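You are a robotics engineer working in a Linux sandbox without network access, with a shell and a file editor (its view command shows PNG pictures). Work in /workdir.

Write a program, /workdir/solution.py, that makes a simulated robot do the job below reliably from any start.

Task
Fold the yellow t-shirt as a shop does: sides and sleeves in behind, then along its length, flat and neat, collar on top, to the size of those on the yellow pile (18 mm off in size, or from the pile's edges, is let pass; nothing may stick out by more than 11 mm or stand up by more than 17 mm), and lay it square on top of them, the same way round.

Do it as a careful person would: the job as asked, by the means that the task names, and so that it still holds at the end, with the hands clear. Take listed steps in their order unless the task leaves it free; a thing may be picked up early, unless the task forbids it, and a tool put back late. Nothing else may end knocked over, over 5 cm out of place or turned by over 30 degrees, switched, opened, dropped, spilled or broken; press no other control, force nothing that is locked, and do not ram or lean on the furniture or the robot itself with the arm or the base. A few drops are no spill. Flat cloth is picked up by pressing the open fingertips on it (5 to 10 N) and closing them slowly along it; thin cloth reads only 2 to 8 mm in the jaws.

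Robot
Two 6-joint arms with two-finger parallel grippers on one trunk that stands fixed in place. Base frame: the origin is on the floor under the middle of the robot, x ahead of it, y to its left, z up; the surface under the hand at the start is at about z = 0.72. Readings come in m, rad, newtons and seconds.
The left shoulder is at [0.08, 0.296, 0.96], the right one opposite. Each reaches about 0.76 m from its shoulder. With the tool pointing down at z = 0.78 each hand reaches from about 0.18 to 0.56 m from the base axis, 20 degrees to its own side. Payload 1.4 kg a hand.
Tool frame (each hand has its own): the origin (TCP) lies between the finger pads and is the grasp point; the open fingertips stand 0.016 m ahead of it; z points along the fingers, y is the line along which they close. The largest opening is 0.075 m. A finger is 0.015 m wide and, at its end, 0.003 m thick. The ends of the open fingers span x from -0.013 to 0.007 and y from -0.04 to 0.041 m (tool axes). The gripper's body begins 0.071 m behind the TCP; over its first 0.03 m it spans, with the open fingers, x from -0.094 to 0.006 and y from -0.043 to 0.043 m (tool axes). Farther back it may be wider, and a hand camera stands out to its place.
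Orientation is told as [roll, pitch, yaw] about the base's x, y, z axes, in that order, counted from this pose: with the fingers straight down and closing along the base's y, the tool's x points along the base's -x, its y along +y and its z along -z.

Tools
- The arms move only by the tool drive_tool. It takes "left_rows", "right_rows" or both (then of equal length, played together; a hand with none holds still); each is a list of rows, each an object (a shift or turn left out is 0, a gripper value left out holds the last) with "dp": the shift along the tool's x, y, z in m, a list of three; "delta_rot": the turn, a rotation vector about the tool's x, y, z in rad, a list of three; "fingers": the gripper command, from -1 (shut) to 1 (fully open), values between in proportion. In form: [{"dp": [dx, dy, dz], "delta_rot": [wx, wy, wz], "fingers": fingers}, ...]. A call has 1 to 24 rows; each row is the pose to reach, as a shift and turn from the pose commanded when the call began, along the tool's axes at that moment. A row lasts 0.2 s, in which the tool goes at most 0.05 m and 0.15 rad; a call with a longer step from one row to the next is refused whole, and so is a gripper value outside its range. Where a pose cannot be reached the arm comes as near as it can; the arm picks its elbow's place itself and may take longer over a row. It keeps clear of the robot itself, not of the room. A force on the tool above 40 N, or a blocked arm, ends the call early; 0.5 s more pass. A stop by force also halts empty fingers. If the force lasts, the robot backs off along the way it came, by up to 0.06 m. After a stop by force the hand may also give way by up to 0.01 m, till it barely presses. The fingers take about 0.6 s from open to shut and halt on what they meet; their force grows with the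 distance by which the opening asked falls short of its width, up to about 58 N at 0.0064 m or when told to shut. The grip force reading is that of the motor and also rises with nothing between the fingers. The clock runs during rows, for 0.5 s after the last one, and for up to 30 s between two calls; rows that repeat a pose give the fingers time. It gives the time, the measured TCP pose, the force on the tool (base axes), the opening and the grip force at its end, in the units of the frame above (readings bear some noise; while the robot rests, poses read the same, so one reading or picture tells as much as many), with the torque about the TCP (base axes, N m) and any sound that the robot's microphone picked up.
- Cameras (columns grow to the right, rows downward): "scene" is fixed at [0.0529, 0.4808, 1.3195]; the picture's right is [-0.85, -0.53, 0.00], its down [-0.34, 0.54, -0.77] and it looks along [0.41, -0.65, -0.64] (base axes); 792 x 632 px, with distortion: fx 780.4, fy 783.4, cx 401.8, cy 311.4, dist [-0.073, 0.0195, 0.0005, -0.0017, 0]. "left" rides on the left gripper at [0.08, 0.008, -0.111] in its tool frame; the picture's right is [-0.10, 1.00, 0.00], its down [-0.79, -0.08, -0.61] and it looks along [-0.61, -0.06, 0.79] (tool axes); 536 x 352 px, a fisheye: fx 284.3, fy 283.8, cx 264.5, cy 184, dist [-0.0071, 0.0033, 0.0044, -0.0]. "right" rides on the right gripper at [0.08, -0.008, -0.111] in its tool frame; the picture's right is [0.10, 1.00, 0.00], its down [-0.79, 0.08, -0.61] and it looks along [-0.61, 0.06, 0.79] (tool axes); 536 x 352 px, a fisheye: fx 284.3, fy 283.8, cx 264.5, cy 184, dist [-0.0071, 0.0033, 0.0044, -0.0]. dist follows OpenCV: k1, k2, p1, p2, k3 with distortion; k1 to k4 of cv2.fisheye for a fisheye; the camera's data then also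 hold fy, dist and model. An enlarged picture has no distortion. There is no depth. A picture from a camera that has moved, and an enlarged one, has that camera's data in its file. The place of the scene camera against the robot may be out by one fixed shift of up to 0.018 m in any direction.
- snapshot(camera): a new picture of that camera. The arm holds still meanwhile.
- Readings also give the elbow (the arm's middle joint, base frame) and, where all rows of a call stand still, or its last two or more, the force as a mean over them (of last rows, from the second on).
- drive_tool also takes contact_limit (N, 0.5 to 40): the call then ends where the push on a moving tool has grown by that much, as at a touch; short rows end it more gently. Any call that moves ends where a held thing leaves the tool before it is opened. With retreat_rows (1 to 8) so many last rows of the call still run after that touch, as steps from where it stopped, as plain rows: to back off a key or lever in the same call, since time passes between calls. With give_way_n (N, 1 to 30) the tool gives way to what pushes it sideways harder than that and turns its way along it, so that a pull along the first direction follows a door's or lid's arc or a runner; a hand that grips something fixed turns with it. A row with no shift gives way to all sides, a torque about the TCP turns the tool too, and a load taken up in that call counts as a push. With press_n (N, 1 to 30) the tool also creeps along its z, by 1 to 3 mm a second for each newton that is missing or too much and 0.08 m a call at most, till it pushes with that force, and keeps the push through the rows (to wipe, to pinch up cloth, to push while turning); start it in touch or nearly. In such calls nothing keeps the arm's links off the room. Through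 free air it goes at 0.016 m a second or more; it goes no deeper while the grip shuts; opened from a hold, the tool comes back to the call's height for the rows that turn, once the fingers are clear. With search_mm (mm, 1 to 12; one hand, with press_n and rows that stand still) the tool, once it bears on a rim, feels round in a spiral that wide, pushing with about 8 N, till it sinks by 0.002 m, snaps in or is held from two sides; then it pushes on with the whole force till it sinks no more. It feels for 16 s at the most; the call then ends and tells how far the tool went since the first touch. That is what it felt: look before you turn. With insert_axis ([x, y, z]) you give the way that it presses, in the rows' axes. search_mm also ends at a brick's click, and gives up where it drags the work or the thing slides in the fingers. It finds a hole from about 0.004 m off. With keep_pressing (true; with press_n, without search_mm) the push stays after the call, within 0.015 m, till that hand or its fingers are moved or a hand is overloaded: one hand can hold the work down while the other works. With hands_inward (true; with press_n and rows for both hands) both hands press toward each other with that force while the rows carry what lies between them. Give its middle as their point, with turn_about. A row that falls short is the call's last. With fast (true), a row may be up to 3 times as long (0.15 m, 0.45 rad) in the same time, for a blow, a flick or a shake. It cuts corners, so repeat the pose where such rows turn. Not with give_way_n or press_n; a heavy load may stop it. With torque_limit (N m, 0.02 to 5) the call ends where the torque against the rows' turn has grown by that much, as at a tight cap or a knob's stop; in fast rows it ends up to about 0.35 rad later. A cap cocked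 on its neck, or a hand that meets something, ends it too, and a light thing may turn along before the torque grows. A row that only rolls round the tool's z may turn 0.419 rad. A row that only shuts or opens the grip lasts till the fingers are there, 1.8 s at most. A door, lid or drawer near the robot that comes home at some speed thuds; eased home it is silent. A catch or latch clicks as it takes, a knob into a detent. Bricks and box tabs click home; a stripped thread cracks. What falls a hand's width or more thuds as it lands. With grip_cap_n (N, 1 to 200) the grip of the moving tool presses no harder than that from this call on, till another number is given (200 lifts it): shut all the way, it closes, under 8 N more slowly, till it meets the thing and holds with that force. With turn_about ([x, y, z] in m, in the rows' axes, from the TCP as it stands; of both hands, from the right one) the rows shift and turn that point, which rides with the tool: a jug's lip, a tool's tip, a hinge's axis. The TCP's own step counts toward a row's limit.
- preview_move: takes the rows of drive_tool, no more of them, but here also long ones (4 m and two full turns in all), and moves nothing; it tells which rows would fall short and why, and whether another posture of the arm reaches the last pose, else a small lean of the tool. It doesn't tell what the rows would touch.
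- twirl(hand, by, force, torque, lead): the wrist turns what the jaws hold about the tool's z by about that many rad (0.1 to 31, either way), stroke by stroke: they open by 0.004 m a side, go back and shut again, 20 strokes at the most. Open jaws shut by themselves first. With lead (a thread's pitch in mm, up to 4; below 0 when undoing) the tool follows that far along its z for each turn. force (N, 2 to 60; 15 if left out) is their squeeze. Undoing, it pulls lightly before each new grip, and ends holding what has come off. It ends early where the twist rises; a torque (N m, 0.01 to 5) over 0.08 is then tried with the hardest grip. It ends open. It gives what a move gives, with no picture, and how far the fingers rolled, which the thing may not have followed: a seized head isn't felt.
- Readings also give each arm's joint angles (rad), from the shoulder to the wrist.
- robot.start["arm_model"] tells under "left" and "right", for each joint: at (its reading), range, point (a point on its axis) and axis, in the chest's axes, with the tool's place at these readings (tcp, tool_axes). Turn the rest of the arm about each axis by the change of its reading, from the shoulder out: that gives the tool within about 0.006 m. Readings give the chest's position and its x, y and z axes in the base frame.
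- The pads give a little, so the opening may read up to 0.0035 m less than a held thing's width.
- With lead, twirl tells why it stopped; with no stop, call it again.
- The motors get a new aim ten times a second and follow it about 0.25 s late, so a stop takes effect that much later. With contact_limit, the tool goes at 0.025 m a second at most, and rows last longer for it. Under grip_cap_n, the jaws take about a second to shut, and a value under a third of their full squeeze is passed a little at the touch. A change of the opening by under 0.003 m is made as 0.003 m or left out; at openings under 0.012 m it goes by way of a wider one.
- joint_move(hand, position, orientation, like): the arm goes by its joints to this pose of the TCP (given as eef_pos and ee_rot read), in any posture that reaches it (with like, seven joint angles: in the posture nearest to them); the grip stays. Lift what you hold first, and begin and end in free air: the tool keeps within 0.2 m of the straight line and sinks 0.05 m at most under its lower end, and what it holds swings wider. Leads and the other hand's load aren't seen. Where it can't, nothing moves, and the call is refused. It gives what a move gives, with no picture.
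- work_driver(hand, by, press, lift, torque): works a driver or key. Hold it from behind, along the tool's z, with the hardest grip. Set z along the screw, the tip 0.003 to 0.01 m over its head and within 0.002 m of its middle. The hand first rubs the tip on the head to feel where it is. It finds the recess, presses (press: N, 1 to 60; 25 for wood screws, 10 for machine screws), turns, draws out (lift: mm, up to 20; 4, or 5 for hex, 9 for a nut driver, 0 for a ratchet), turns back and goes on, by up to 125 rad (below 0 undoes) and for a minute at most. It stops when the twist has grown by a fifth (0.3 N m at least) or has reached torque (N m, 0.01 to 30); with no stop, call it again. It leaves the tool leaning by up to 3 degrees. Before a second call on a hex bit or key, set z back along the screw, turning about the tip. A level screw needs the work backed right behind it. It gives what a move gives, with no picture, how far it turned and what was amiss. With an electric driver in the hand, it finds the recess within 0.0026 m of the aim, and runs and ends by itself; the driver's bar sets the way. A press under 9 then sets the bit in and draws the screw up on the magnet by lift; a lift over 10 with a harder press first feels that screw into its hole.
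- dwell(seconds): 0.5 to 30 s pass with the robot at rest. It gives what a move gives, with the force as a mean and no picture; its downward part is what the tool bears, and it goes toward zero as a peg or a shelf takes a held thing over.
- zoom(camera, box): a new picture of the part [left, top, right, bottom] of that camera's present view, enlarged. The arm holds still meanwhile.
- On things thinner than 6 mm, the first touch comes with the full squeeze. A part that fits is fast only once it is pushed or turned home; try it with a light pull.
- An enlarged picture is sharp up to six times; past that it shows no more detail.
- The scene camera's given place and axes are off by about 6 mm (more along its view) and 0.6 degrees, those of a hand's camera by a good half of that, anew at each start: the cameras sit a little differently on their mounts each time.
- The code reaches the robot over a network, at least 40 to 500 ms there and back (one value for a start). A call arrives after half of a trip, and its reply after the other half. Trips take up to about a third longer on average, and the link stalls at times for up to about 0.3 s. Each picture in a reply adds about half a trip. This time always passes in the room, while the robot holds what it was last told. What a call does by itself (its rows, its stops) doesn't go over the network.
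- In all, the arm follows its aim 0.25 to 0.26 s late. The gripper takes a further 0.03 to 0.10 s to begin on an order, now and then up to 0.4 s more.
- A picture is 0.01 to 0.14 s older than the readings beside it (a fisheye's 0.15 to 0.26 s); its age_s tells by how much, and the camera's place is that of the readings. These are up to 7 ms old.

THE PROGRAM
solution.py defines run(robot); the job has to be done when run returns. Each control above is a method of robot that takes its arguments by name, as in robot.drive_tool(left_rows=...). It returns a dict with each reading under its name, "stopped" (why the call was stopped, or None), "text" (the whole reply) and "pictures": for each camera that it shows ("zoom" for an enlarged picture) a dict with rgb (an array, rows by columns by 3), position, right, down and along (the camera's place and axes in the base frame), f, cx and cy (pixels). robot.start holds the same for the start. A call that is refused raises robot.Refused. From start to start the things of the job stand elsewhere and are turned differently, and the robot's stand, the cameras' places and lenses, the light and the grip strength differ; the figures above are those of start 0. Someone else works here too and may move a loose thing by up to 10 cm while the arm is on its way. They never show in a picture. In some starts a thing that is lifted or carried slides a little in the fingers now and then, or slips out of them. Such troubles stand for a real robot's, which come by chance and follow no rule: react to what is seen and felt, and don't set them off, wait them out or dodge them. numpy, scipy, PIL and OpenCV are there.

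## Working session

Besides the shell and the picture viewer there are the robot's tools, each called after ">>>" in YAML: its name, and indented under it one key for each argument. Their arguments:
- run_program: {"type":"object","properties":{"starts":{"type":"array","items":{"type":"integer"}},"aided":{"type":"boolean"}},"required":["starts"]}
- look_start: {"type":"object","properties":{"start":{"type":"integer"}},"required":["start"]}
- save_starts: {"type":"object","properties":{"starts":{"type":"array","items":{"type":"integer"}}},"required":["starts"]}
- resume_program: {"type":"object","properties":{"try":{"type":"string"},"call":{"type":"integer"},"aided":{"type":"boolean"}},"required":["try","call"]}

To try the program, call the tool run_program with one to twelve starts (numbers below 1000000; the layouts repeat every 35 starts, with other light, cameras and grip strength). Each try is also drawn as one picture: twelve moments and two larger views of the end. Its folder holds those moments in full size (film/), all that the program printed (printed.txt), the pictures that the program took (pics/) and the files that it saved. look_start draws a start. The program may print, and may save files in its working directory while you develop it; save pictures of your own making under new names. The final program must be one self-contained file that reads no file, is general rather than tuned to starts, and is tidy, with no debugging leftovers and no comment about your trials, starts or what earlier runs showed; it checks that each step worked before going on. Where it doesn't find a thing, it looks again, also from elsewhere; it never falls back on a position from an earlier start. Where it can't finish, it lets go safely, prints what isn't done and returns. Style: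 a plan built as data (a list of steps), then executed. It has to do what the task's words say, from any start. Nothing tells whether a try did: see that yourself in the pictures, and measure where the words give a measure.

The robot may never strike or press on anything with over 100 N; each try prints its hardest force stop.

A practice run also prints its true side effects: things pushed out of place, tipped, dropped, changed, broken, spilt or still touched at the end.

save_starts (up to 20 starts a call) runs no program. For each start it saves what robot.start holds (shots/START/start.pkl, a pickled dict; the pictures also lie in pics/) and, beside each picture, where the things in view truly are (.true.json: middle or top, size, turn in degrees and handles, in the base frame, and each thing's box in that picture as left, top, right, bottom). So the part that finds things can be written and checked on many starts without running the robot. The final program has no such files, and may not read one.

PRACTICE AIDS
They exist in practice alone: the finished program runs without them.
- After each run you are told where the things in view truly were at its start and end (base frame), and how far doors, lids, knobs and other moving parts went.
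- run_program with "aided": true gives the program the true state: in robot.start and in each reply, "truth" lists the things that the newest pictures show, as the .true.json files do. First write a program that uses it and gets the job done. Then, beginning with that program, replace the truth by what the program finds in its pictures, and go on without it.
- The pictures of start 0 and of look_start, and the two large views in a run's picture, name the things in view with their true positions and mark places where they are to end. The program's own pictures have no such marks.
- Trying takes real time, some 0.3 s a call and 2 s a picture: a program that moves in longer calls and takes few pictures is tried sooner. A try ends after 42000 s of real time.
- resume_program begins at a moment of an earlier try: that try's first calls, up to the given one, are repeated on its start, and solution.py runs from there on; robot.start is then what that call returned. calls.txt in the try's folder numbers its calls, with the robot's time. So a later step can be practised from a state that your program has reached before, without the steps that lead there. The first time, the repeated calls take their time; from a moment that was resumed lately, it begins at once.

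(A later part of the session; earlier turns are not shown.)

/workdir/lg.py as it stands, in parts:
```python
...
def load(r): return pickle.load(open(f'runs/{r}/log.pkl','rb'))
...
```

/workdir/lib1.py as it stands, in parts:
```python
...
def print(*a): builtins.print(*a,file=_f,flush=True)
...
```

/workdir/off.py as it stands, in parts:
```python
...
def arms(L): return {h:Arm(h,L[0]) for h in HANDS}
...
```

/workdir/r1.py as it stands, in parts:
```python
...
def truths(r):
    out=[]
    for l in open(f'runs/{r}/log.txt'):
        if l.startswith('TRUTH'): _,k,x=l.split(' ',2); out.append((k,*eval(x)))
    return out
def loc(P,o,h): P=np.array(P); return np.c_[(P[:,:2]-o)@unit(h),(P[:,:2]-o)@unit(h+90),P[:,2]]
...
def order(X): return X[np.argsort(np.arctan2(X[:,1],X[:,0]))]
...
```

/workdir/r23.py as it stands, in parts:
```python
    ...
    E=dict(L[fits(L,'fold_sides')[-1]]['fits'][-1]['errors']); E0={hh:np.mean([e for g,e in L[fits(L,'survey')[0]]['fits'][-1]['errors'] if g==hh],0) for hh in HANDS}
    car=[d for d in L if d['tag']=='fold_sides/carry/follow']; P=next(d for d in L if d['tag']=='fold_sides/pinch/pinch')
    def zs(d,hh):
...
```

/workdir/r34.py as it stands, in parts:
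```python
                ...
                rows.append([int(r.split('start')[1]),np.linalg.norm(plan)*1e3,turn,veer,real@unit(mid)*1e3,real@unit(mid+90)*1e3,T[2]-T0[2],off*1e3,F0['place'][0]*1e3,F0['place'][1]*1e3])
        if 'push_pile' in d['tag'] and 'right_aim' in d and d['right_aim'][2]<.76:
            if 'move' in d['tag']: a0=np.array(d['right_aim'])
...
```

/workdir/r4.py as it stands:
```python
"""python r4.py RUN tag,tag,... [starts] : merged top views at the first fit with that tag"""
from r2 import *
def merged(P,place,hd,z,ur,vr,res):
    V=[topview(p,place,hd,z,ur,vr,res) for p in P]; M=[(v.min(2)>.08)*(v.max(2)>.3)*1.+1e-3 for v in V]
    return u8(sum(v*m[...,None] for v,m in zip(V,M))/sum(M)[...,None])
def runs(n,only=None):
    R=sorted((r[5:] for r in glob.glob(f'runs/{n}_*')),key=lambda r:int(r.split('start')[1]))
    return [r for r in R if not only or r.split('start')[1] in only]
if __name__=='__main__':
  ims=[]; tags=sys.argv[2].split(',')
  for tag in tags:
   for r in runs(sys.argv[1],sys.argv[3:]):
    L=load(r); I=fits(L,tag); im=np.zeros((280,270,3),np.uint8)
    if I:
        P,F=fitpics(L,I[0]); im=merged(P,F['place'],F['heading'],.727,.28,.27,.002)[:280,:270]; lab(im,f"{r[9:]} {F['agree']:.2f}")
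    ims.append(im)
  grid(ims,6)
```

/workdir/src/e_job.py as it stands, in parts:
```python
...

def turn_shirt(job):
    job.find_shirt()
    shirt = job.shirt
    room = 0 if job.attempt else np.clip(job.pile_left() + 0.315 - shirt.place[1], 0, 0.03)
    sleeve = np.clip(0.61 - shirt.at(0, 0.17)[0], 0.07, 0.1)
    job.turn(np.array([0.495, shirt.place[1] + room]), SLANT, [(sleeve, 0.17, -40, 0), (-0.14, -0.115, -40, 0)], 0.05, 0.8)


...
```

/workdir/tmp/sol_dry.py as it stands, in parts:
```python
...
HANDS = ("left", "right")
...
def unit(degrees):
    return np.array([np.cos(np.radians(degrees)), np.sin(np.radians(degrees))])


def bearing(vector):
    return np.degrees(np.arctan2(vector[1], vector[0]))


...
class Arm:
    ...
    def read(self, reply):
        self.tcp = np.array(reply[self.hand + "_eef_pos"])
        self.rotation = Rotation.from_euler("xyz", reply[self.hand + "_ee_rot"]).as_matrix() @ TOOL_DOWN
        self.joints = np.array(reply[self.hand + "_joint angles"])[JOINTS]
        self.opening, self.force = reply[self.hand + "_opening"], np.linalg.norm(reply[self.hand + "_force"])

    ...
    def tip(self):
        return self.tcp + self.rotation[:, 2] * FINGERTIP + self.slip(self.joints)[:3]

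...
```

```bash
cd /workdir; cat r2.py | head -60; cat > r37.py <<'E'
"""what predicts the collar end's offset"""
from r4 import *
rows=[];N=[]
for n in sys.argv[1:]:
  for r in runs(n):
    L=load(r); T=truths(r); K={k:(t,pl) for k,t,pl in T if t}
    k='leave_shirt' if 'leave_shirt' in K else 'fold_onto_pile'
    if k not in K or not K[k][1] or K[k][0]['centre'][2]<.79 or r[9:] in('1049','1107') and n=='036': continue
    t,pl=K[k]; o,h=np.array(pl[-1][0][:2]),pl[-1][1]; C=order(loc(t['corners'],o,h))*1e3; own=loc(t['own_corners']+[t['neck']],o,h)*1e3
    s=K['turn_strip'][0]; nk=np.array(s['neck'][:2]); c=np.array(s['centre'][:2]); hs=bearing(nk-c); os_=nk-unit(hs)*.2435
    S=order(loc(s['corners'],os_,hs))*1e3; so=loc(s['own_corners'],os_,hs)*1e3
    P=[d for d in L if d['tag'].startswith('fold_onto_pile/pinch/pinch') and 'args' in d]; pr=P[-2]; a=[d for d in P if 'move' in d['tag']][-1]
    tips=loc([a['left_tip'],a['right_tip']],os_,hs)*1e3
    F=[F for d in L if d['tag'].startswith('snap fold_onto_pile') for F in d.get('fits',[])]
    Fp=[x for x in F if x['shape']=='PILE'][-1]; Fs=[x for x in F if x['shape']=='STRIP'][-1]
    A=arms(L); dz=[]
    pe=loc([[*Fp['place'],0]],o,h)[0]*1e3
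    row=dict(neck=own[4,1],sh=(C[2,1]+C[1,1])/2,near=(C[3,1]+C[0,1])/2,hem=(own[0,1]+own[1,1])/2-(so[0,1]+so[1,1])/2,W=C[2,1]-C[1,1],top=(t['top_z']-.8)*1e3,
      sW=S[2,1]-S[1,1],smid=(S[2,1]+S[1,1])/2,hmid=(S[3,1]+S[0,1])/2,du=tips[0,0]-tips[1,0],vm=(tips[0,1]+tips[1,1])/2,dz=(pr['left_tip'][2]-pr['right_tip'][2])*1e3,ph=Fp['heading']-h,pv=pe[1],
      jl=P[-1]['left_opening']*1e3,jr=P[-1]['right_opening']*1e3,h=h,x=o[0]*1e3,stop=(s['top_z']-.72)*1e3,slL=so[2,1],slR=so[3,1])
    rows.append(row); N.append(r[:3]+' '+r[9:])
keys=list(rows[0]); M=np.array([[x[k] for k in keys] for x in rows])
print(' '*9,*[f'{k:>5}' for k in keys])
for n,m in zip(N,M): print(f'{n:9}',*[f'{x:5.1f}' if abs(x)<10 else f'{x:5.0f}' for x in m])
print('mean     ',*[f'{x:5.1f}' for x in M.mean(0)]); print('sd       ',*[f'{x:5.1f}' for x in M.std(0)])
R=np.corrcoef(M.T)
for i in range(6): print(f'{keys[i]:9}',*[f'{x:5.2f}' for x in R[i]])
E
python r37.py 034 036 038
```

```text
from r1 import *
def fitpics(L,i):
    """pictures belonging to the last fit logged at entry i, with their errors"""
    A=arms(L); F=L[i]['fits'][-1]; P=[]; j=i
    idx=[k for k in range(i,0,-1) if L[k]['tag'].startswith('snap') and next(iter(L[k]['pictures'])) in HANDS][:len(F['errors'])][::-1]
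    for k,(h,e) in zip(idx,F['errors']): p=pic(A,L[k]); p.error=e; p.truth=L[k].get('truth'); P.append(p)
    return P,F
def fits(L,key): return [i for i,d in enumerate(L) if 'fits' in d and key in d['tag']]
def u8(v): return np.ascontiguousarray(np.clip(v*215,0,255).astype(np.uint8))
if __name__=='__main__':
  ims=[]
  for r in sorted(glob.glob(f'runs/{sys.argv[1]}_*')):
    r=r[5:]; L=load(r); I=fits(L,'shirt_is_on_pile')
    if not I: continue
    P,F=fitpics(L,I[0]); k,t,pl=next(x for x in truths(r) if x[0]=='fold_onto_pile'); c,h=np.array(pl[-1][0][:2]),pl[-1][1]
    im=u8(topview(P[0],c,h,.79,.17,.17,.001)); cv2.rectangle(im,(170-107,170-122),(170+107,170+122),(0,0,255),1)
    for k,col in (('corners',(255,0,0)),('own_corners',(0,150,0))):
        for x in t[k]: d=np.array(x[:2])-c; cv2.circle(im,(int(170-d@unit(h+90)*1e3),int(170-d@unit(h)*1e3)),3,col,-1)
    ims.append(lab(im,f"{r[9:]} {t['lies_open']} {t['top_z']}"))
  grid(ims,4)
           neck    sh  near   hem     W   top    sW  smid  hmid    du    vm    dz    ph    pv    jl    jr     h     x  stop   slL   slR
034 422     2.9    11  -5.5   4.3   202    16   198   8.6  -0.7  -2.7    11   1.1   0.9   9.2   6.8   6.6   2.0   389    21    45   -47
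034 461     8.9   8.3  -4.6   -12   206    20   203  -7.5   9.9   6.7   4.3  -5.9  -1.1   7.5   6.6   6.5   6.0   431    22    35   -57
034 500     -17  -7.7  -3.2   -13   221    16   193  -3.6   3.9  -2.4   3.2   4.1   0.5   4.1   7.1   6.5  -1.0   378    23    48   -62
034 537    -6.0   -12  -3.0   -14   196    19   191  -4.7  -1.9  -2.1  -3.0   2.6   0.4  -0.2   8.3   6.3   0.0   385    22    48   -54
034 574     1.9   6.9  -5.5  -8.6   217    19   194  -5.1   5.9  -0.3   1.6  -0.6   0.7   3.3   7.3   4.5   -12   366    18    63   -66
034 610     5.2  -1.7   5.6   -40   213    16   195  -4.8   4.9   4.2   3.9   0.3  -1.8   4.1   7.0   6.0  -7.0   376    21    43   -63
034 648     6.8  -3.5   2.7  -2.4   225    19   202  -9.1   7.7   9.5   5.6  -2.7  -2.7   5.4   5.3   6.7  -9.0   386    29    27   -62
034 686     9.9   2.4  -2.9   -13   211    14   201  -1.5   5.5   2.8  -5.9  -5.1  -0.5  -1.4   6.7   5.4   4.0   396    19    45   -62
034 724    -3.7  -5.7   -10  -6.8   219    20   201  -3.6   9.5   3.5   6.7   0.6   0.8   6.1   7.5   6.5   -10   389    20    43   -55
034 760    -6.3   8.7  -5.7   9.5   216    19   152    18   4.8   4.3   5.6   6.6  -2.1   0.7   7.0   6.4  -6.0   385    23    37   -61
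034 801     2.9   1.3  -3.6  -9.0   209    17   187  -0.5   6.5   5.3   6.0  -0.2  -1.1   4.4   6.9   6.4  -1.0   372    22    36   -68
034 837     -10  -6.0   -12   -11   229    19   204  -2.3   9.9   1.8   6.1   0.1   0.0   6.1   6.9   6.9   -14   373    21    39   -57
036 1066    -13   -17   3.3   9.9   230    22   202   0.7  -8.1   -14  -0.9   4.3   3.5    13   6.3   6.5  -7.0   344    22    61   -44
036 1090    2.2  -2.5   4.5   -14   218    17   197   3.8  -5.5  -3.9   4.5  -3.5   0.0   6.0   6.5   5.4   -13   365    17    65   -52
036 1153   -2.6   4.7  -7.3   6.7   234    15   204  -1.5  -1.0  -2.0   3.2  -1.9   2.1   8.8   6.9   6.9  -9.0   354    20    44   -43
036 1155    4.3  -3.1  -2.6  -2.1   216    16   197  -4.5   2.9  -0.4   1.2  -0.4  -0.0   3.9   5.5   6.2  -9.0   366    19    53   -58
036 1218   -1.5   2.3  -6.6   0.0   210    19   205  -1.1  -0.2  -2.5   5.7  -4.2   0.9    11   6.5   6.5   -12   351    18    49   -48
036 1228     18   5.5  -6.0    16   239    17   186   8.5  -1.3   3.3   6.3   -10  -0.0   8.6   6.9   5.9   0.0   403    23    27   -45
036 1290   -2.9   0.1  -6.0   -35   190    28   197  -6.6    12   5.9   5.8   0.7  -1.4   3.5   6.2   6.4   1.0   400    18    48   -62
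036 1302   -9.0  -6.5  -2.5   -13   221    19   197  -3.7   4.7   2.9   1.3  -0.7  -0.3   1.6   6.2   6.2   0.0   392    20    54   -62
036 1338    -16   3.2  -6.1    24   207    15   185   7.6   -13  -8.3  -2.2   3.9   0.2   4.3   5.8   6.7  -7.0   359    25    65   -58
036 1391    -11   0.4  -1.7   0.9   221    15   188   0.1   1.5  -0.4  -8.5  -0.6  -0.9  -0.8   6.6   5.9   7.0   442    19    48   -63
038 1049   -3.7   0.4  -3.3  -8.4   213    16   198   1.0   4.4   4.4   2.8   6.5  -1.3   4.3   6.2   7.0  -7.0   374    21    37   -49
038 1066    -18   -17  -2.8   6.0   224    17   186  -0.9  -7.2   -11   2.1   4.8   3.7    12   6.5   5.1  -2.0   371    21    62   -56
038 1107   -0.8   5.0  -8.0    11   211    19   176    12   2.1   0.9   0.2  -1.7   0.2   5.0   5.3   6.4  -5.0   378    24    48   -54
038 1290    2.5  -5.9   -11   0.8   223    16   202  -3.2   5.9   2.7   0.6  -2.5   1.7   3.5   7.1   5.0  -6.0   387    21    43   -57
038 1440    6.1    12   -12   -18   204    24   202  -8.3   8.0   5.8    11   1.2  -0.5   8.5   6.5   6.1  -3.0   389    24    36   -46
038 1463   -4.0  -1.0  -2.8  -5.3   233    16   210  -6.3   6.7   3.1   7.5   2.2   0.3   9.6   6.8   5.9  -5.0   378    21    36   -55
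038 1474     11   5.9  -3.1   -11   231    21   222  -2.2   9.5   5.6   2.7  -4.2  -0.9   6.1   7.0   5.9  -4.0   390    20    39   -43
038 1502    6.3    11   0.1   4.0   217    21   207  -2.7  -0.2  -0.7   1.5  -3.1  -0.3   6.9   7.0   5.3  -3.0   388    21    31   -44
038 1519    -17   -26   5.8   0.4   214    23   195  -2.0  -6.1  -2.4  -6.1  -1.5  -0.6   7.2   6.6   5.6  -4.0   377    27    61   -46
038 1523    2.2  -1.6   3.5  -8.1   229    19   205  -8.5   3.6   8.2  -2.5   3.3  -2.7   2.2   5.3   5.3  -1.0   405    28    37   -61
038 1543    -28   3.1  -7.3    11   197    28   198  -3.4   6.4   5.4  -3.1   6.7  -1.6  -2.2   6.3   6.5   6.0   432    24    41   -47
038 1566   -4.3  -1.5  -3.6  -3.6   207    17   195   3.3  -6.2  -3.3   -10   2.7   0.0   1.1   6.4   6.2   6.0   445    20    62   -53
mean       -2.5  -0.8  -3.6  -4.2 216.3  18.6 196.4  -1.0   2.5   0.9   2.0   0.1  -0.1   5.1   6.6   6.1  -3.7 385.8  21.6  45.8 -54.8
sd          9.7   8.3   4.7  12.8  11.4   3.3  11.3   5.9   5.9   5.1   5.0   3.8   1.4   3.7   0.6   0.6   5.7  23.6   2.7  10.7   7.2
neck       1.00  0.53  0.01 -0.26  0.17 -0.23  0.24 -0.07  0.33  0.46  0.36 -0.71 -0.24  0.12  0.03 -0.21 -0.07  0.04 -0.15 -0.48  0.01
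sh         0.53  1.00 -0.39  0.05 -0.18 -0.03 -0.02  0.22  0.34  0.43  0.36 -0.23 -0.34 -0.12 -0.04  0.09  0.12  0.23 -0.16 -0.46  0.06
near       0.01 -0.39  1.00 -0.18  0.15 -0.08  0.07 -0.14 -0.35 -0.15 -0.32 -0.00 -0.22  0.02 -0.22 -0.25  0.04 -0.08  0.20  0.20 -0.06
hem       -0.26  0.05 -0.18  1.00  0.26 -0.15 -0.31  0.57 -0.54 -0.42 -0.19  0.06  0.34  0.20 -0.22  0.08 -0.01 -0.09  0.30  0.09  0.39
W          0.17 -0.18  0.15  0.26  1.00 -0.39  0.20 -0.00 -0.05 -0.07  0.08 -0.26  0.25  0.38 -0.03 -0.19 -0.36 -0.25  0.09 -0.18  0.14
top       -0.23 -0.03 -0.08 -0.15 -0.39  1.00  0.14 -0.27  0.28  0.23  0.08  0.14 -0.21  0.00 -0.07  0.07  0.13  0.20  0.18 -0.08  0.26
```

```bash
cd /workdir; cat >> r37.py <<'E'
def reg(y,xs):
    X=np.c_[np.ones(len(M)),M[:,[keys.index(k) for k in xs]]]; Y=M[:,keys.index(y)]; b=np.linalg.lstsq(X,Y,rcond=None)[0]; s=np.sqrt(((Y-X@b)**2).sum()/(len(Y)-len(b))); se=s*np.sqrt(np.diag(np.linalg.inv(X.T@X)))
    print(y,'sd %.1f -> %.1f'%(Y.std(),s),*[f'{k} {v:.2f}({e:.2f})' for k,v,e in zip(['1']+xs,b,se)])
for y in('neck','sh','near','hem','W','top'):
    reg(y,['dz']); reg(y,['dz','du']); reg(y,['dz','du','vm','pv','ph']); reg(y,['dz','bend','vm','pv']); reg(y,['dz','badge','bend']); reg(y,['dz','dze'])
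E
python - <<'E'
s=open('/workdir/r37.py').read()
s=s.replace("    rows.append(row)","""    w=Fs['warp']*1e3; mid=[(w[i,1]+w[5-i,1])/2 for i in range(3)]; row['bend']=mid[1]-(mid[0]+mid[2])/2; row['badge']=w[6,1]-(mid[1]+mid[2])/2
    q=[]
    for hh in HANDS:
        a=A[hh]; a.read(pr); a.error=dict(Fp['errors'])[hh]; q.append(a.tip()[2])
    row['dze']=(q[0]-q[1])*1e3-row['dz']
    rows.append(row)""")
open('/workdir/r37.py','w').write(s)
E
python r37.py 034 036 038 | tail -44 | cut -c1-200; grep -A3 "^[0-9]* turn_strip" runs/038_start1523/log.txt | grep -v "^--" | cut -c1-150 | head -40;  grep -A3 "^[0-9]* turn_strip" runs/038_start1463/log.txt | grep -v "^--" | cut -c1-150 | head -20
```

```text
mean       -2.5  -0.8  -3.6  -4.2 216.3  18.6 196.4  -1.0   2.5   0.9   2.0   0.1  -0.1   5.1   6.6   6.1  -3.7 385.8  21.6  45.8 -54.8  -1.7   1.8  -6.7
sd          9.7   8.3   4.7  12.8  11.4   3.3  11.3   5.9   5.9   5.1   5.0   3.8   1.4   3.7   0.6   0.6   5.7  23.6   2.7  10.7   7.2   2.6   3.0   2.4
neck       1.00  0.53  0.01 -0.26  0.17 -0.23  0.24 -0.07  0.33  0.46  0.36 -0.71 -0.24  0.12  0.03 -0.21 -0.07  0.04 -0.15 -0.48  0.01  0.02  0.18  0.34
sh         0.53  1.00 -0.39  0.05 -0.18 -0.03 -0.02  0.22  0.34  0.43  0.36 -0.23 -0.34 -0.12 -0.04  0.09  0.12  0.23 -0.16 -0.46  0.06 -0.42  0.08  0.10
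near       0.01 -0.39  1.00 -0.18  0.15 -0.08  0.07 -0.14 -0.35 -0.15 -0.32 -0.00 -0.22  0.02 -0.22 -0.25  0.04 -0.08  0.20  0.20 -0.06  0.46 -0.33  0.14
hem       -0.26  0.05 -0.18  1.00  0.26 -0.15 -0.31  0.57 -0.54 -0.42 -0.19  0.06  0.34  0.20 -0.22  0.08 -0.01 -0.09  0.30  0.09  0.39  0.07 -0.10 -0.02
W          0.17 -0.18  0.15  0.26  1.00 -0.39  0.20 -0.00 -0.05 -0.07  0.08 -0.26  0.25  0.38 -0.03 -0.19 -0.36 -0.25  0.09 -0.18  0.14  0.30  0.28  0.29
top       -0.23 -0.03 -0.08 -0.15 -0.39  1.00  0.14 -0.27  0.28  0.23  0.08  0.14 -0.21  0.00 -0.07  0.07  0.13  0.20  0.18 -0.08  0.26 -0.04  0.14 -0.39
neck sd 9.7 -> 7.1 1 -2.32(1.21) dz -1.82(0.32)
neck sd 9.7 -> 6.5 1 -2.86(1.13) dz -1.64(0.30) du 0.60(0.22)
neck sd 9.7 -> 6.4 1 -3.70(2.64) dz -1.62(0.33) du 0.39(0.46) vm 0.43(0.35) pv 0.02(0.52) ph -0.49(1.47)
neck sd 9.7 -> 6.6 1 -0.94(2.72) dz -1.80(0.31) bend -0.00(0.51) vm 0.75(0.28) pv -0.56(0.42)
neck sd 9.7 -> 7.2 1 -2.71(1.68) dz -1.87(0.35) badge -0.08(0.43) bend -0.31(0.48)
neck sd 9.7 -> 7.1 1 1.17(3.77) dz -1.72(0.34) dze 0.52(0.53)
sh sd 8.3 -> 8.3 1 -0.76(1.42) dz -0.50(0.38)
sh sd 8.3 -> 7.7 1 -1.34(1.35) dz -0.30(0.36) du 0.64(0.27)
sh sd 8.3 -> 7.5 1 1.80(3.05) dz -0.55(0.39) du -0.15(0.54) vm 0.94(0.41) pv -0.87(0.60) ph -1.13(1.70)
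sh sd 8.3 -> 6.8 1 -1.51(2.82) dz -0.60(0.32) bend -1.16(0.53) vm 0.79(0.29) pv -0.56(0.44)
sh sd 8.3 -> 7.6 1 -3.35(1.75) dz -0.65(0.36) badge 0.02(0.45) bend -1.47(0.50)
sh sd 8.3 -> 8.4 1 -0.03(4.49) dz -0.48(0.41) dze 0.11(0.63)
near sd 4.7 -> 4.8 1 -3.65(0.82) dz -0.00(0.22)
near sd 4.7 -> 4.8 1 -3.52(0.84) dz -0.05(0.23) du -0.14(0.17)
near sd 4.7 -> 3.7 1 -6.42(1.50) dz -0.09(0.19) du -0.62(0.26) vm -0.39(0.20) pv 0.72(0.29) ph -3.52(0.83)
near sd 4.7 -> 4.1 1 -1.26(1.70) dz 0.03(0.19) bend 0.89(0.32) vm -0.30(0.18) pv -0.05(0.27)
near sd 4.7 -> 4.0 1 -1.23(0.94) dz -0.05(0.20) badge -0.55(0.24) bend 0.83(0.27)
near sd 4.7 -> 4.8 1 -1.64(2.57) dz 0.06(0.23) dze 0.30(0.36)
hem sd 12.8 -> 13.2 1 -4.25(2.26) dz 0.21(0.60)
hem sd 12.8 -> 12.2 1 -3.29(2.13) dz -0.11(0.57) du -1.06(0.42)
hem sd 12.8 -> 12.7 1 -6.17(5.19) dz 0.07(0.66) du -0.58(0.91) vm -0.61(0.70) pv 0.73(1.02) ph 0.38(2.88)
hem sd 12.8 -> 12.6 1 -12.04(5.19) dz 0.29(0.59) bend -0.63(0.97) vm -1.15(0.53) pv 1.75(0.81)
hem sd 12.8 -> 13.5 1 -2.89(3.13) dz 0.17(0.65) badge -0.36(0.80) bend 0.41(0.90)
hem sd 12.8 -> 13.4 1 -4.12(7.15) dz 0.22(0.65) dze 0.02(1.01)
W sd 11.4 -> 11.3 1 216.32(1.94) dz -0.79(0.52)
W sd 11.4 -> 11.4 1 216.60(1.98) dz -0.88(0.53) du -0.31(0.39)
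W sd 11.4 -> 10.8 1 208.60(4.43) dz -0.28(0.56) du 1.11(0.78) vm -0.86(0.59) pv 1.71(0.87) ph 2.69(2.46)
W sd 11.4 -> 10.9 1 212.10(4.52) dz -0.58(0.51) bend 0.47(0.85) vm -0.33(0.47) pv 1.11(0.70)
W sd 11.4 -> 10.9 1 216.79(2.52) dz -0.47(0.53) badge 0.88(0.65) bend 1.18(0.72)
W sd 11.4 -> 11.2 1 223.60(5.96) dz -0.57(0.54) dze 1.08(0.84)
top sd 3.3 -> 3.4 1 18.64(0.58) dz 0.12(0.15)
top sd 3.3 -> 3.3 1 18.47(0.58) dz 0.18(0.16) du 0.18(0.11)
top sd 3.3 -> 3.4 1 16.83(1.39) dz 0.25(0.18) du 0.28(0.24) vm -0.14(0.19) pv 0.35(0.27) ph -0.23(0.77)
top sd 3.3 -> 3.5 1 18.54(1.46) dz 0.13(0.17) bend -0.02(0.27) vm 0.08(0.15) pv -0.02(0.23)
top sd 3.3 -> 3.4 1 18.20(0.79) dz 0.17(0.17) badge 0.22(0.20) bend -0.02(0.23)
top sd 3.3 -> 3.2 1 15.10(1.71) dz 0.01(0.15) dze -0.53(0.24)
40 turn_strip/turn/slide/move/follow 13 t=63.3 real=1353 
      l [0.3922 0.1417 0.8044] off [-0.6 -0.7  1.4] F [0.0, -0.5, 0.4] 0.075
      r [ 0.456  -0.1003  0.8029] off [-0.4  0.6 -0.1] F [-7.2, -3.2, -0.1] 0.075
41 turn_strip/turn/slide/press/move/follow 5 t=64.9 real=1370 
      l [0.3916 0.1417 0.7325] off [-1.1 -0.7 -0.5] F [0.3, -0.2, 1.8] 0.075
      r [ 0.4549 -0.1024  0.735 ] off [-1.5 -1.5  2. ] F [-1.6, -0.4, 1.8] 0.075
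42 turn_strip/turn/slide/press 4 t=66.2 real=1418 
      l [0.3916 0.1422 0.725 ] off [-1.1 -0.2 -8. ] F [-0.3, 0.6, 5.5] 0.075
      r [ 0.4561 -0.102   0.727 ] off [-0.3 -1.2 -6. ] F [2.3, 1.7, 0.3] 0.075
43 turn_strip/turn/slide/follow 22 t=71.3 real=1626 
      l [0.5559 0.175  0.7261] off [-2.8 -6.3  1.2] F [-4.6, -0.9, 6.2] 0.075
      r [0.3141 0.1056 0.7282] off [-0.9 -1.6  1.2] F [4.2, 2.2, 3.6] 0.075
44 turn_strip/turn/slide/move/follow 5 t=73.0 real=1668 
      l [0.5566 0.1791 0.7891] off [ 0.7  4.1 -7. ] F [-5.2, 0.0, -0.1] 0.075
      r [0.3155 0.1064 0.7939] off [ 1.4  0.7 -4.2] F [-0.2, -0.3, -1.8] 0.075
45 strip_is_ahead/find_shirt/find/move/follow 16 t=76.9 real=1679 
49 turn_strip/find_shirt/find/move/follow 4 t=78.6 real=1690 
      l [0.3002 0.2516 0.9661] off [0.2 1.3 1.1] F [-1.6, 0.0, -0.3] 0.075
      r [ 0.2798 -0.101   0.9649] off [-0.2 -1.  -0.1] F [0.4, 0.4, 1.6] 0.075
  FIT 51 STRIP [0.4713 0.0796] 0.3 [ -3  21  -1   1   1  -1   0   1  -1   0  18 -17 -13  -6] 155 0.92 cpu 0.03
52 turn_strip/turn/slide/move/follow 15 t=82.7 real=1704 
      l [0.5747 0.1353 0.8011] off [-2.2  0.4 -1.9] F [-8.7, 2.3, -0.1] 0.075
      r [0.356  0.0575 0.804 ] off [ 0.3 -1.1  1. ] F [-3.4, -3.1, 0.1] 0.075
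53 turn_strip/turn/slide/press/move/follow 5 t=84.3 real=1729 
      l [0.5784 0.1346 0.7336] off [ 1.5 -0.3  0.6] F [-7.3, 1.6, 0.9] 0.075
      r [0.3544 0.058  0.7329] off [-1.3 -0.6 -0.1] F [-1.7, -1.8, 2.4] 0.075
54 turn_strip/turn/slide/press 4 t=85.7 real=1787 
      l [0.5786 0.1336 0.7279] off [ 1.8 -1.3 -5.1] F [0.8, 0.5, 5.8] 0.075
      r [0.3547 0.0581 0.7311] off [-1.  -0.5 -1.9] F [-2.3, -3.0, 6.0] 0.075
55 turn_strip/turn/slide/follow 10 t=88.3 real=1930 
      l [0.5686 0.1567 0.7274] off [ 16.4 -16.9  -0.6] F [-2.9, -1.0, 11.2] 0.075
      r [0.321  0.1101 0.726 ] off [ 0.3  0.2 -5.1] F [-3.6, -3.7, 3.9] 0.075
56 turn_strip/turn/slide/move/follow 5 t=89.9 real=2007 
      l [0.5577 0.1664 0.783 ] off [-10.9   9.7 -14.3] F [-3.6, 0.4, -0.6] 0.075
      r [0.3201 0.1105 0.793 ] off [-0.9  0.4 -3.1] F [5.1, 4.1, -1.4] 0.075
57 strip_is_ahead/find_shirt/find/move/follow 16 t=93.7 real=2017 
40 turn_strip/turn/slide/move/follow 14 t=65.2 real=1155 
      l [0.3917 0.1473 0.8038] off [ 0.1 -0.3  0.8] F [-1.5, 0.2, 0.4] 0.075
      r [ 0.4508 -0.0979  0.8021] off [-2.  -0.6 -0.9] F [2.4, 2.3, 0.3] 0.075
41 turn_strip/turn/slide/press/move/follow 5 t=66.9 real=1175 
      l [0.3934 0.1464 0.7331] off [ 1.7 -1.2  0.1] F [-0.1, 0.3, 1.9] 0.075
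      r [ 0.4526 -0.0967  0.7338] off [-0.2  0.6  0.8] F [0.4, 0.7, 1.4] 0.075
42 turn_strip/turn/slide/press 4 t=68.4 real=1236 
      l [0.3936 0.1467 0.7255] off [ 2.  -0.9 -7.5] F [0.0, -0.5, 0.7] 0.075
      r [ 0.4527 -0.0966  0.7257] off [-0.1  0.7 -7.3] F [-2.5, -0.9, 0.6] 0.075
43 turn_strip/turn/slide/follow 21 t=73.3 real=1464 
      l [0.5599 0.1746 0.7248] off [-4.7 -3.1 -0.7] F [-4.8, -0.3, 6.9] 0.075
      r [0.3148 0.1085 0.7276] off [-1.  -1.9  1.9] F [-0.5, -3.9, 2.7] 0.075
44 turn_strip/turn/slide/move/follow 5 t=75.0 real=1511 
      l [0.5631 0.1774 0.7893] off [ 3.2  2.8 -5.5] F [-0.9, -0.1, -1.1] 0.075
      r [0.3139 0.1091 0.794 ] off [-0.9  0.5 -3.7] F [-0.5, -1.5, -1.5] 0.075
45 strip_is_ahead/find_shirt/find/move/follow 16 t=79.0 real=1522 
```

```bash
cd /workdir; python r4.py 038 sides_are_in,strip_is_ahead 1523 1066 1519 1463 1440 1543; grep -h -A2 "turn_strip/turn/slide/press [0-9]" runs/03[468]_*/log.txt | grep -v "^--" | sed 's/.*F \[//; s/\].*//; s/.*real.*//' | awk -F, 'NF==3{printf "%s ", $3} NF<3{printf "|"}'; echo; grep -h "FIT.*STRIP" runs/038_start1523/log.txt; grep -h TRUTH runs/038_start1523/log.txt | cut -c1-420 | sed -n 3,5p
```

```text
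| 6.6  1.3 | 4.2  2.7 | 2.9  2.7 | 4.8  3.2 | 2.7  1.8 | 4.1  2.8 | 2.5  2.0 | 2.6  6.1 | 2.3  0.7 | 6.7  2.1 | 3.9  0.9 | 3.2  2.7 | 1.2  0.4 | 1.8  0.3 | 6.1  2.4 | 6.1  2.4 | 2.4  1.8 | 1.8  1.3 | 4.0  0.7 | 1.5  2.6 | 1.3  1.2 | 5.9  0.9 | 3.5  1.9 | 5.1  2.0 | 2.9  0.3 | 2.3  0.4 | 5.8  4.1 | 2.8  1.2 | 2.4  1.6 | 5.8  1.4 | 0.7  0.6 | 3.0  1.4 | 2.2  1.7 | 4.6  2.7 | 5.5  0.3 | 5.8  6.0 | 3.5  1.9 | 3.4  0.2 
  FIT 38 STRIP [0.4443 0.0225] 85.0 [-1  8 -3  3  4 -6  2  5 -1 -6  0 -7  0  4] 154 0.91 cpu 0.02
  FIT 47 STRIP [0.4678 0.0803] 0.2 [ -2  21   1   2   2   1  -2   2  -2  -1  19 -17 -16  -9] 144 0.94 cpu 0.03
  FIT 51 STRIP [0.4713 0.0796] 0.3 [ -3  21  -1   1   1  -1   0   1  -1   0  18 -17 -13  -6] 155 0.92 cpu 0.03
  FIT 59 STRIP [0.4429 0.1112] -3.7 [ 0 -2  3 -1  2  2 -3 -4 -1  1  9  2 -9  2] 151 0.9 cpu 0.01
  FIT 78 STRIP [0.429  0.1266] -3.2 [  6   0  -1   0  -8  12  -7 -13  -3  -3  14   3  -2   1] 168 0.9 cpu 0.02
TRUTH fold_sides ({'name': 'yellow t-shirt', 'centre': [0.466, 0.043, 0.726], 'corners': [[0.349, -0.206, 0.731], [0.58, -0.216, 0.722], [0.571, 0.25, 0.724], [0.365, 0.255, 0.728]], 'top_z': 0.748, 'own_corners': [[0.401, -0.213, 0.722], [0.523, -0.216, 0.721], [0.424, 0.155, 0.721], [0.522, 0.163, 0.725]], 'lies_open': 0.57, 'neck': [0.463, 0.265, 0.722]}, [([0.329, -0.406, 0.73], -6.0), ([0.335, -0.409, 0.751], -3
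TRUTH turn_strip ({'name': 'yellow t-shirt', 'centre': [0.47, 0.102, 0.726], 'corners': [[0.244, -0.025, 0.726], [0.683, 0.015, 0.725], [0.665, 0.214, 0.728], [0.214, 0.204, 0.738]], 'top_z': 0.746, 'own_corners': [[0.212, 0.146, 0.722], [0.234, 0.029, 0.721], [0.569, 0.146, 0.722], [0.591, 0.05, 0.725]], 'lies_open': 0.53, 'neck': [0.683, 0.123, 0.722]}, [([0.329, -0.406, 0.73], -6.0), ([0.335, -0.409, 0.751], -3.0)
TRUTH turn_strip ({'name': 'yellow t-shirt', 'centre': [0.448, 0.13, 0.726], 'corners': [[0.205, 0.037, 0.727], [0.65, 0.02, 0.728], [0.66, 0.225, 0.728], [0.201, 0.228, 0.734]], 'top_z': 0.748, 'own_corners': [[0.196, 0.168, 0.722], [0.201, 0.091, 0.721], [0.557, 0.168, 0.721], [0.565, 0.07, 0.725]], 'lies_open': 0.51, 'neck': [0.665, 0.131, 0.722]}, [([0.329, -0.406, 0.73], -6.0), ([0.335, -0.409, 0.751], -3.0), ([
```

View /workdir/v/m.jpg

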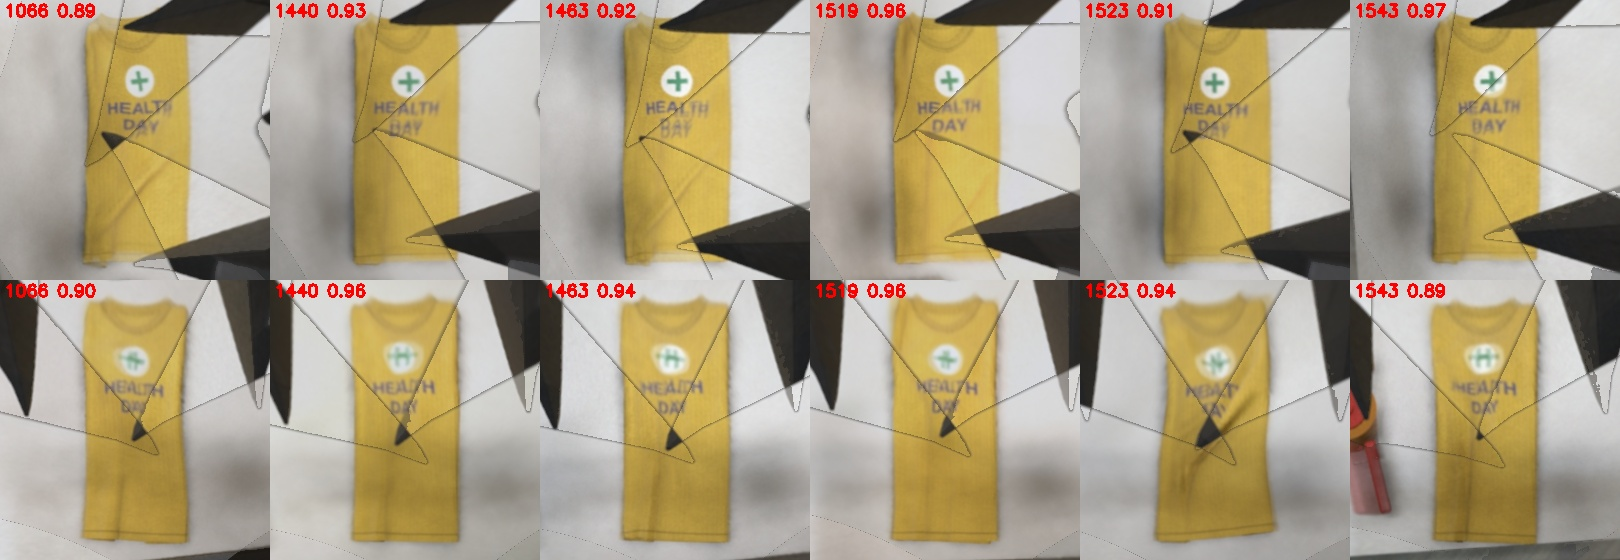

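```bash
cd /workdir; cat > r38.py <<'E'
"""what predicts the strip's shape"""
from r4 import *
rows=[];N=[]
for n in sys.argv[1:]:
  for r in runs(n):
    L=load(r); T=truths(r); K={}
    for k,t,pl in T:
        if t and (k not in K or k=='turn_shirt'): K[k]=t
    if 'turn_strip' not in K: continue
    s=K['turn_strip']; nk=np.array(s['neck'][:2]); c=np.array(s['centre'][:2]); hs=bearing(nk-c); os_=nk-unit(hs)*.2435
    S=order(loc(s['corners'],os_,hs))*1e3; so=loc(s['own_corners'],os_,hs)*1e3
    t=K['turn_shirt']; oc=np.array(t['own_corners'])[:,:2]; nk=np.array(t['neck'][:2]); hm=(oc[0]+oc[1])/2; h=bearing(nk-hm); o=nk-unit(h)*.2435
    P=[d for d in L if d['tag'].startswith('fold_sides/pinch/pinch') and 'args' in d]; pr=P[-2]
    tips=loc([pr['left_tip'],pr['right_tip']],o,h)*1e3; cl=loc([P[-1]['left_tip'],P[-1]['right_tip']],o,h)*1e3
    Cy=[d for d in L if d['tag'].startswith('fold_sides/carry') and 'args' in d]
    e=Cy[-1]; oo=loc(t['own_corners'],o,h)*1e3
    row=dict(hmid=(S[3,1]+S[0,1])/2,smid=(S[2,1]+S[1,1])/2,sW=S[2,1]-S[1,1],hW=S[3,1]-S[0,1],flapL=S[3,1]-so[0,1],flapR=so[1,1]-S[0,1],slL=so[2,1],slR=so[3,1],
       zl=pr['left_tip'][2]*1e3-720,zr=pr['right_tip'][2]*1e3-720,vl=tips[0,1],vr=tips[1,1],ul=tips[0,0],ur=tips[1,0],cvl=cl[0,1]-tips[0,1],cvr=cl[1,1]-tips[1,1],jl=P[-1]['left_opening']*1e3,jr=P[-1]['right_opening']*1e3,h=h,ox=o[0]*1e3,oy=o[1]*1e3,ey=(e['left_tip'][1]+e['right_tip'][1])*500,
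       el=(e['left_tip'][0]-e['left_aim'][0])*1e3,er=(e['right_tip'][0]-e['right_aim'][0])*1e3,hemw=oo[0,1]-oo[1,1])
    rows.append(row); N.append(r[:3]+' '+r[9:])
keys=list(rows[0]); M=np.array([[x[k] for k in keys] for x in rows])
print(' '*9,*[f'{k:>5}' for k in keys])
for n,m in zip(N,M): print(f'{n:9}',*[f'{x:5.1f}' if abs(x)<10 else f'{x:5.0f}' for x in m])
print('mean     ',*[f'{x:5.0f}' for x in M.mean(0)]); print('sd       ',*[f'{x:5.1f}' for x in M.std(0)])
R=np.corrcoef(M.T)
for i in range(8): print(f'{keys[i]:9}',*[f'{x:5.2f}' for x in R[i]])
def reg(y,xs):
    X=np.c_[np.ones(len(M)),M[:,[keys.index(k) for k in xs]]-M[:,[keys.index(k) for k in xs]].mean(0)]; Y=M[:,keys.index(y)]; b=np.linalg.lstsq(X,Y,rcond=None)[0]; s=np.sqrt(((Y-X@b)**2).sum()/(len(Y)-len(b))); se=s*np.sqrt(np.diag(np.linalg.inv(X.T@X)))
    print(y,'sd %.1f -> %.1f'%(Y.std(),s),*[f'{k} {v:.2f}({e:.2f})' for k,v,e in zip(['1']+xs,b,se)])
for y in keys[:8]: reg(y,['zl','zr','vl','vr','ey'])
E
python r38.py 034 036 038
```

```text
           hmid  smid    sW    hW flapL flapR   slL   slR    zl    zr    vl    vr    ul    ur   cvl   cvr    jl    jr     h    ox    oy    ey    el    er  hemw
034 422    -0.7   8.6   198   204    66    68    45   -47   4.6   3.7   112   114   225  -202  -1.5   1.1   3.2   3.2    50   487    35    30   2.3   4.6   365
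034 461     9.9  -7.5   203   208    56    67    35   -57   1.9   6.9    96   116   231  -201   0.3   1.2   3.1   4.8    53   478   102    30   4.9   0.3   364
034 500     3.9  -3.6   193   199    58    67    48   -62   0.8   2.6   101   102   225  -201  -1.8   0.6   3.1   3.4    49   479   -18    29   2.2   2.6   365
034 537    -1.9  -4.7   191   198    62    67    48   -54   2.6   2.8   102   105   219  -205  -1.8   1.9   3.0   3.0    49   482   -39   8.7   1.6   3.4   364
034 574     5.9  -5.1   194   211    62    79    63   -66   0.0   4.1   105   111   219  -205  -1.7   0.5   3.4   3.2    49   482    80    48   2.2   3.8   365
034 610     4.9  -4.8   195   199    60    79    43   -63   1.9   2.0    98   116   227  -205  -2.6  -0.5   3.1   3.1    52   484   -73   -24   3.1   3.0   364
034 648      27   -20   176   219    66    57    21   -65   2.9   4.2    93   125   228  -201  -0.0   1.4   2.9   3.4    53   481    38    29   2.3  -1.0   359
034 686     5.5  -1.5   201   203    66    67    45   -62   0.1   3.6    90   100   233  -195  -0.3   0.2   2.9   2.9    49   467    85    29   3.7   2.8   364
034 724     9.5  -3.6   201   208    63    67    43   -55   3.0   3.9   121   125   211  -215  -1.2   1.1   3.2   3.1    48   503    94    66   1.2  -0.9   364
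034 760     4.8    18   152   209    62    65    37   -61   1.3   2.3   104   122   217  -217  -1.2   1.8   4.1   2.9    53   490    30    30   3.7   2.9   365
034 801     6.5  -0.5   187   209    63    74    36   -68   0.5   2.8    97   114   220  -210  -0.6   0.3   3.2   3.0    51   482   112    93   6.2   1.4   365
034 837     9.9  -2.3   204   202    60    67    39   -57  -0.1   3.1   100   109   219  -209  -0.9   1.7   3.0   3.0    50   484    62    28   2.9   1.5   365
036 1049    9.7  -6.3   195   218    61    61    34   -56   1.3   4.4    89   103   225  -205  -0.9   0.1   3.1   3.1    51   474   106    71   3.1   1.8   364
036 1066   -8.1   0.7   202   210    50    72    61   -44   4.4   4.4   119   105   226  -191  -2.2  -0.5   3.0   3.0    45   486   110   121   0.7   4.0   364
036 1090   -5.5   3.8   197   208    61    77    65   -52   2.6   2.7   122   125   224  -207  -0.9   1.4   3.0   3.0    51   496    14    29   0.8   3.1   364
036 1107   -2.0   8.1   185   202    61    68    50   -58   1.9   2.1    98   103   235  -196  -1.1   0.8   4.2   3.3    48   472    32    31   3.6   2.3   363
036 1153   -1.0  -1.5   204   214    67    58    44   -43   2.2   2.7   111   107   215  -207  -0.9   0.3   3.3   3.3    45   492    93    72   1.8   1.2   365
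036 1155    2.9  -4.5   197   205    56    72    53   -58   1.0   2.3   107   112   223  -202  -0.9   0.6   4.4   3.1    51   485    80    49   5.0   1.2   363
036 1218   -0.2  -1.1   205   211    60    74    49   -48   1.3   3.2   108   107   224  -200  -1.1   0.6   3.1   3.4    47   486    30    31   2.8   1.6   364
036 1228   -1.3   8.5   186   207    65    59    27   -45  -0.1   1.6    97   113   219  -211  -2.1   0.7   3.3   3.3    51   487   -79   -37   3.9   2.0   364
036 1290     12  -6.6   197   206    61    72    48   -62   1.9   2.1    99   112   227  -203  -0.9   0.7   2.9   3.2    52   480   -22    29   2.5   3.6   364
036 1302    4.7  -3.7   197   205    65    68    54   -62   2.3   3.5   109   114   224  -203  -2.1   1.7   3.1   3.1    49   481   129   111  -0.9  -0.5   364
036 1338    -13   7.6   185   195    56    66    65   -58   2.6   3.8   110   111   231  -196  -1.3   0.8   2.5   3.0    49   481    74    28   2.7   4.2   364
036 1391    1.5   0.1   188   208    70    66    48   -63   2.4   0.3   107   115   209  -216  -2.1   0.4   3.2   3.2    48   500   138    43   1.4   2.1   363
038 1049    4.4   1.0   198   215    64    58    37   -49   0.6   4.1    90   104   225  -205  -0.5   1.5   3.1   3.1    51   473   104    71   2.5   1.7   365
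038 1066   -7.2  -0.9   186   203    59    70    62   -56   4.4   4.6   118   104   224  -192  -2.3   0.0   3.0   3.2    45   483   107   121   0.9   3.3   363
038 1107    2.1    12   176   198    66    67    48   -54   1.8   2.2    98   103   234  -195  -1.5   1.6   3.7   4.6    48   471    31    31   1.9   1.5   363
038 1290    5.9  -3.2   202   211    57    69    43   -57   1.8   2.0   100   113   227  -204  -0.7   1.0   4.6   3.1    51   481   -24    27   3.0   2.4   364
038 1440    8.0  -8.3   202   202    55    76    36   -46   2.9   2.2   117   124   219  -209  -2.2   1.1   2.9   3.1    52   495    17    28   3.3   2.5   364
038 1463    6.7  -6.3   210   203    55    63    36   -55   1.4   3.1   104   108   225  -203   0.1   0.7   3.1   3.1    49   483    31    29   0.3   0.4   364
038 1474    9.5  -2.2   222   208    54    72    39   -43   1.2   2.1   108   122   223  -207  -2.0  -0.3   3.2   3.2    53   484    59    28   3.9   3.4   364
038 1502   -0.2  -2.7   207   215    57    58    31   -44  -0.0   3.4   105   111   213  -211  -0.2   1.3   3.0   3.2    50   488    64    30   3.1   1.5   364
038 1519   -6.1  -2.0   195   205    62    75    61   -46   0.0   4.7   110   113   223  -201  -1.1   0.8   3.4   3.4    49   481    81    53   2.0   3.9   364
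038 1523     11  -7.6   200   231    58    55    34   -64   3.1   3.8    95   126   232  -199  -1.3   1.5   3.2   4.0    53   477    27    29   5.0   2.2   360
038 1543    6.4  -3.4   198   199    53    77    41   -47   0.6   1.4    96   117   228  -207  -1.7  -0.3   4.5   4.9    53   487   -80   -36   6.9   2.3   364
038 1566   -6.2   3.3   195   211    60    65    62   -53   4.1   0.6   113   119   211  -215  -1.7   0.4   3.2   2.9    47   505   138    47   2.3   0.5   363
mean          3    -1   195   207    61    68    45   -55     2     3   104   113   223  -204    -1     1     3     3    50   484    49    40     3     2   364
sd          7.2   6.6  11.5   6.9   4.3   6.4  11.0   7.2   1.3   1.3   8.7   7.4   6.4   6.5   0.7   0.6   0.5   0.5   2.2   8.3  59.3  34.9   1.6   1.4   1.2
hmid       1.00 -0.62  0.05  0.37  0.10 -0.19 -0.72 -0.40 -0.21  0.10 -0.52  0.34  0.11 -0.18  0.37  0.18  0.04  0.21  0.63 -0.19 -0.14 -0.18  0.26 -0.49 -0.42
smid      -0.62  1.00 -0.44 -0.31  0.18  0.02  0.30  0.21  0.02 -0.30  0.18 -0.18 -0.02 -0.09 -0.24  0.10  0.25 -0.09 -0.22  0.07 -0.01 -0.05 -0.01  0.35  0.39
sW         0.05 -0.44  1.00  0.11 -0.39  0.12 -0.02  0.42 -0.07  0.13  0.16 -0.02 -0.04  0.07  0.10 -0.29 -0.22 -0.01 -0.06  0.07  0.08  0.03 -0.03 -0.03  0.16
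hW         0.37 -0.31  0.11  1.00  0.09 -0.52 -0.37 -0.04  0.07  0.23 -0.17  0.32 -0.14 -0.15  0.32  0.12 -0.05 -0.02  0.22  0.04  0.28  0.24  0.11 -0.28 -0.49
flapL      0.10  0.18 -0.39  0.09  1.00 -0.28 -0.09 -0.27 -0.06 -0.13 -0.18 -0.09 -0.23 -0.24  0.05  0.30 -0.12 -0.16 -0.16 -0.00  0.18  0.06 -0.26 -0.20 -0.04
flapR     -0.19  0.02  0.12 -0.52 -0.28  1.00  0.52 -0.04 -0.04 -0.13  0.34  0.09  0.06  0.08 -0.39 -0.37  0.17  0.00  0.01  0.14 -0.18 -0.05  0.07  0.41  0.34
slL       -0.72  0.30 -0.02 -0.37 -0.09  0.52  1.00  0.00  0.30 -0.02  0.59 -0.20 -0.00  0.33 -0.39 -0.20 -0.03 -0.20 -0.58  0.15  0.26  0.35 -0.42  0.44  0.21
slR       -0.40  0.21  0.42 -0.04 -0.27 -0.04  0.00  1.00  0.06 -0.03  0.37 -0.07 -0.18 -0.03 -0.12 -0.16  0.00  0.08 -0.23  0.25 -0.09 -0.07 -0.07  0.18  0.25
hmid sd 7.2 -> 5.1 1 3.30(0.86) zl -0.17(0.79) zr 0.37(0.77) vl -0.64(0.13) vr 0.61(0.13) ey 0.05(0.03)
smid sd 6.6 -> 6.5 1 -1.20(1.08) zl -0.10(0.99) zr -1.46(0.96) vl 0.25(0.16) vr -0.30(0.17) ey -0.02(0.04)
sW sd 11.5 -> 12.0 1 195.14(2.00) zl -1.74(1.85) zr 1.73(1.79) vl 0.45(0.30) vr -0.11(0.31) ey -0.04(0.08)
hW sd 6.9 -> 5.6 1 207.29(0.94) zl 0.23(0.87) zr 0.35(0.84) vl -0.45(0.14) vr 0.55(0.14) ey 0.11(0.04)
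flapL sd 4.3 -> 4.5 1 60.55(0.75) zl 0.05(0.69) zr -0.86(0.67) vl -0.15(0.11) vr 0.01(0.12) ey 0.03(0.03)
flapR sd 6.4 -> 6.2 1 67.89(1.03) zl -1.33(0.95) zr -0.17(0.92) vl 0.42(0.16) vr -0.04(0.16) ey -0.03(0.04)
slL sd 11.0 -> 8.6 1 45.36(1.43) zl 0.25(1.32) zr -0.54(1.28) vl 0.85(0.22) vr -0.60(0.22) ey 0.01(0.05)
slR sd 7.2 -> 6.7 1 -55.02(1.11) zl -0.51(1.02) zr 0.74(0.99) vl 0.55(0.17) vr -0.30(0.17) ey -0.08(0.04)
```

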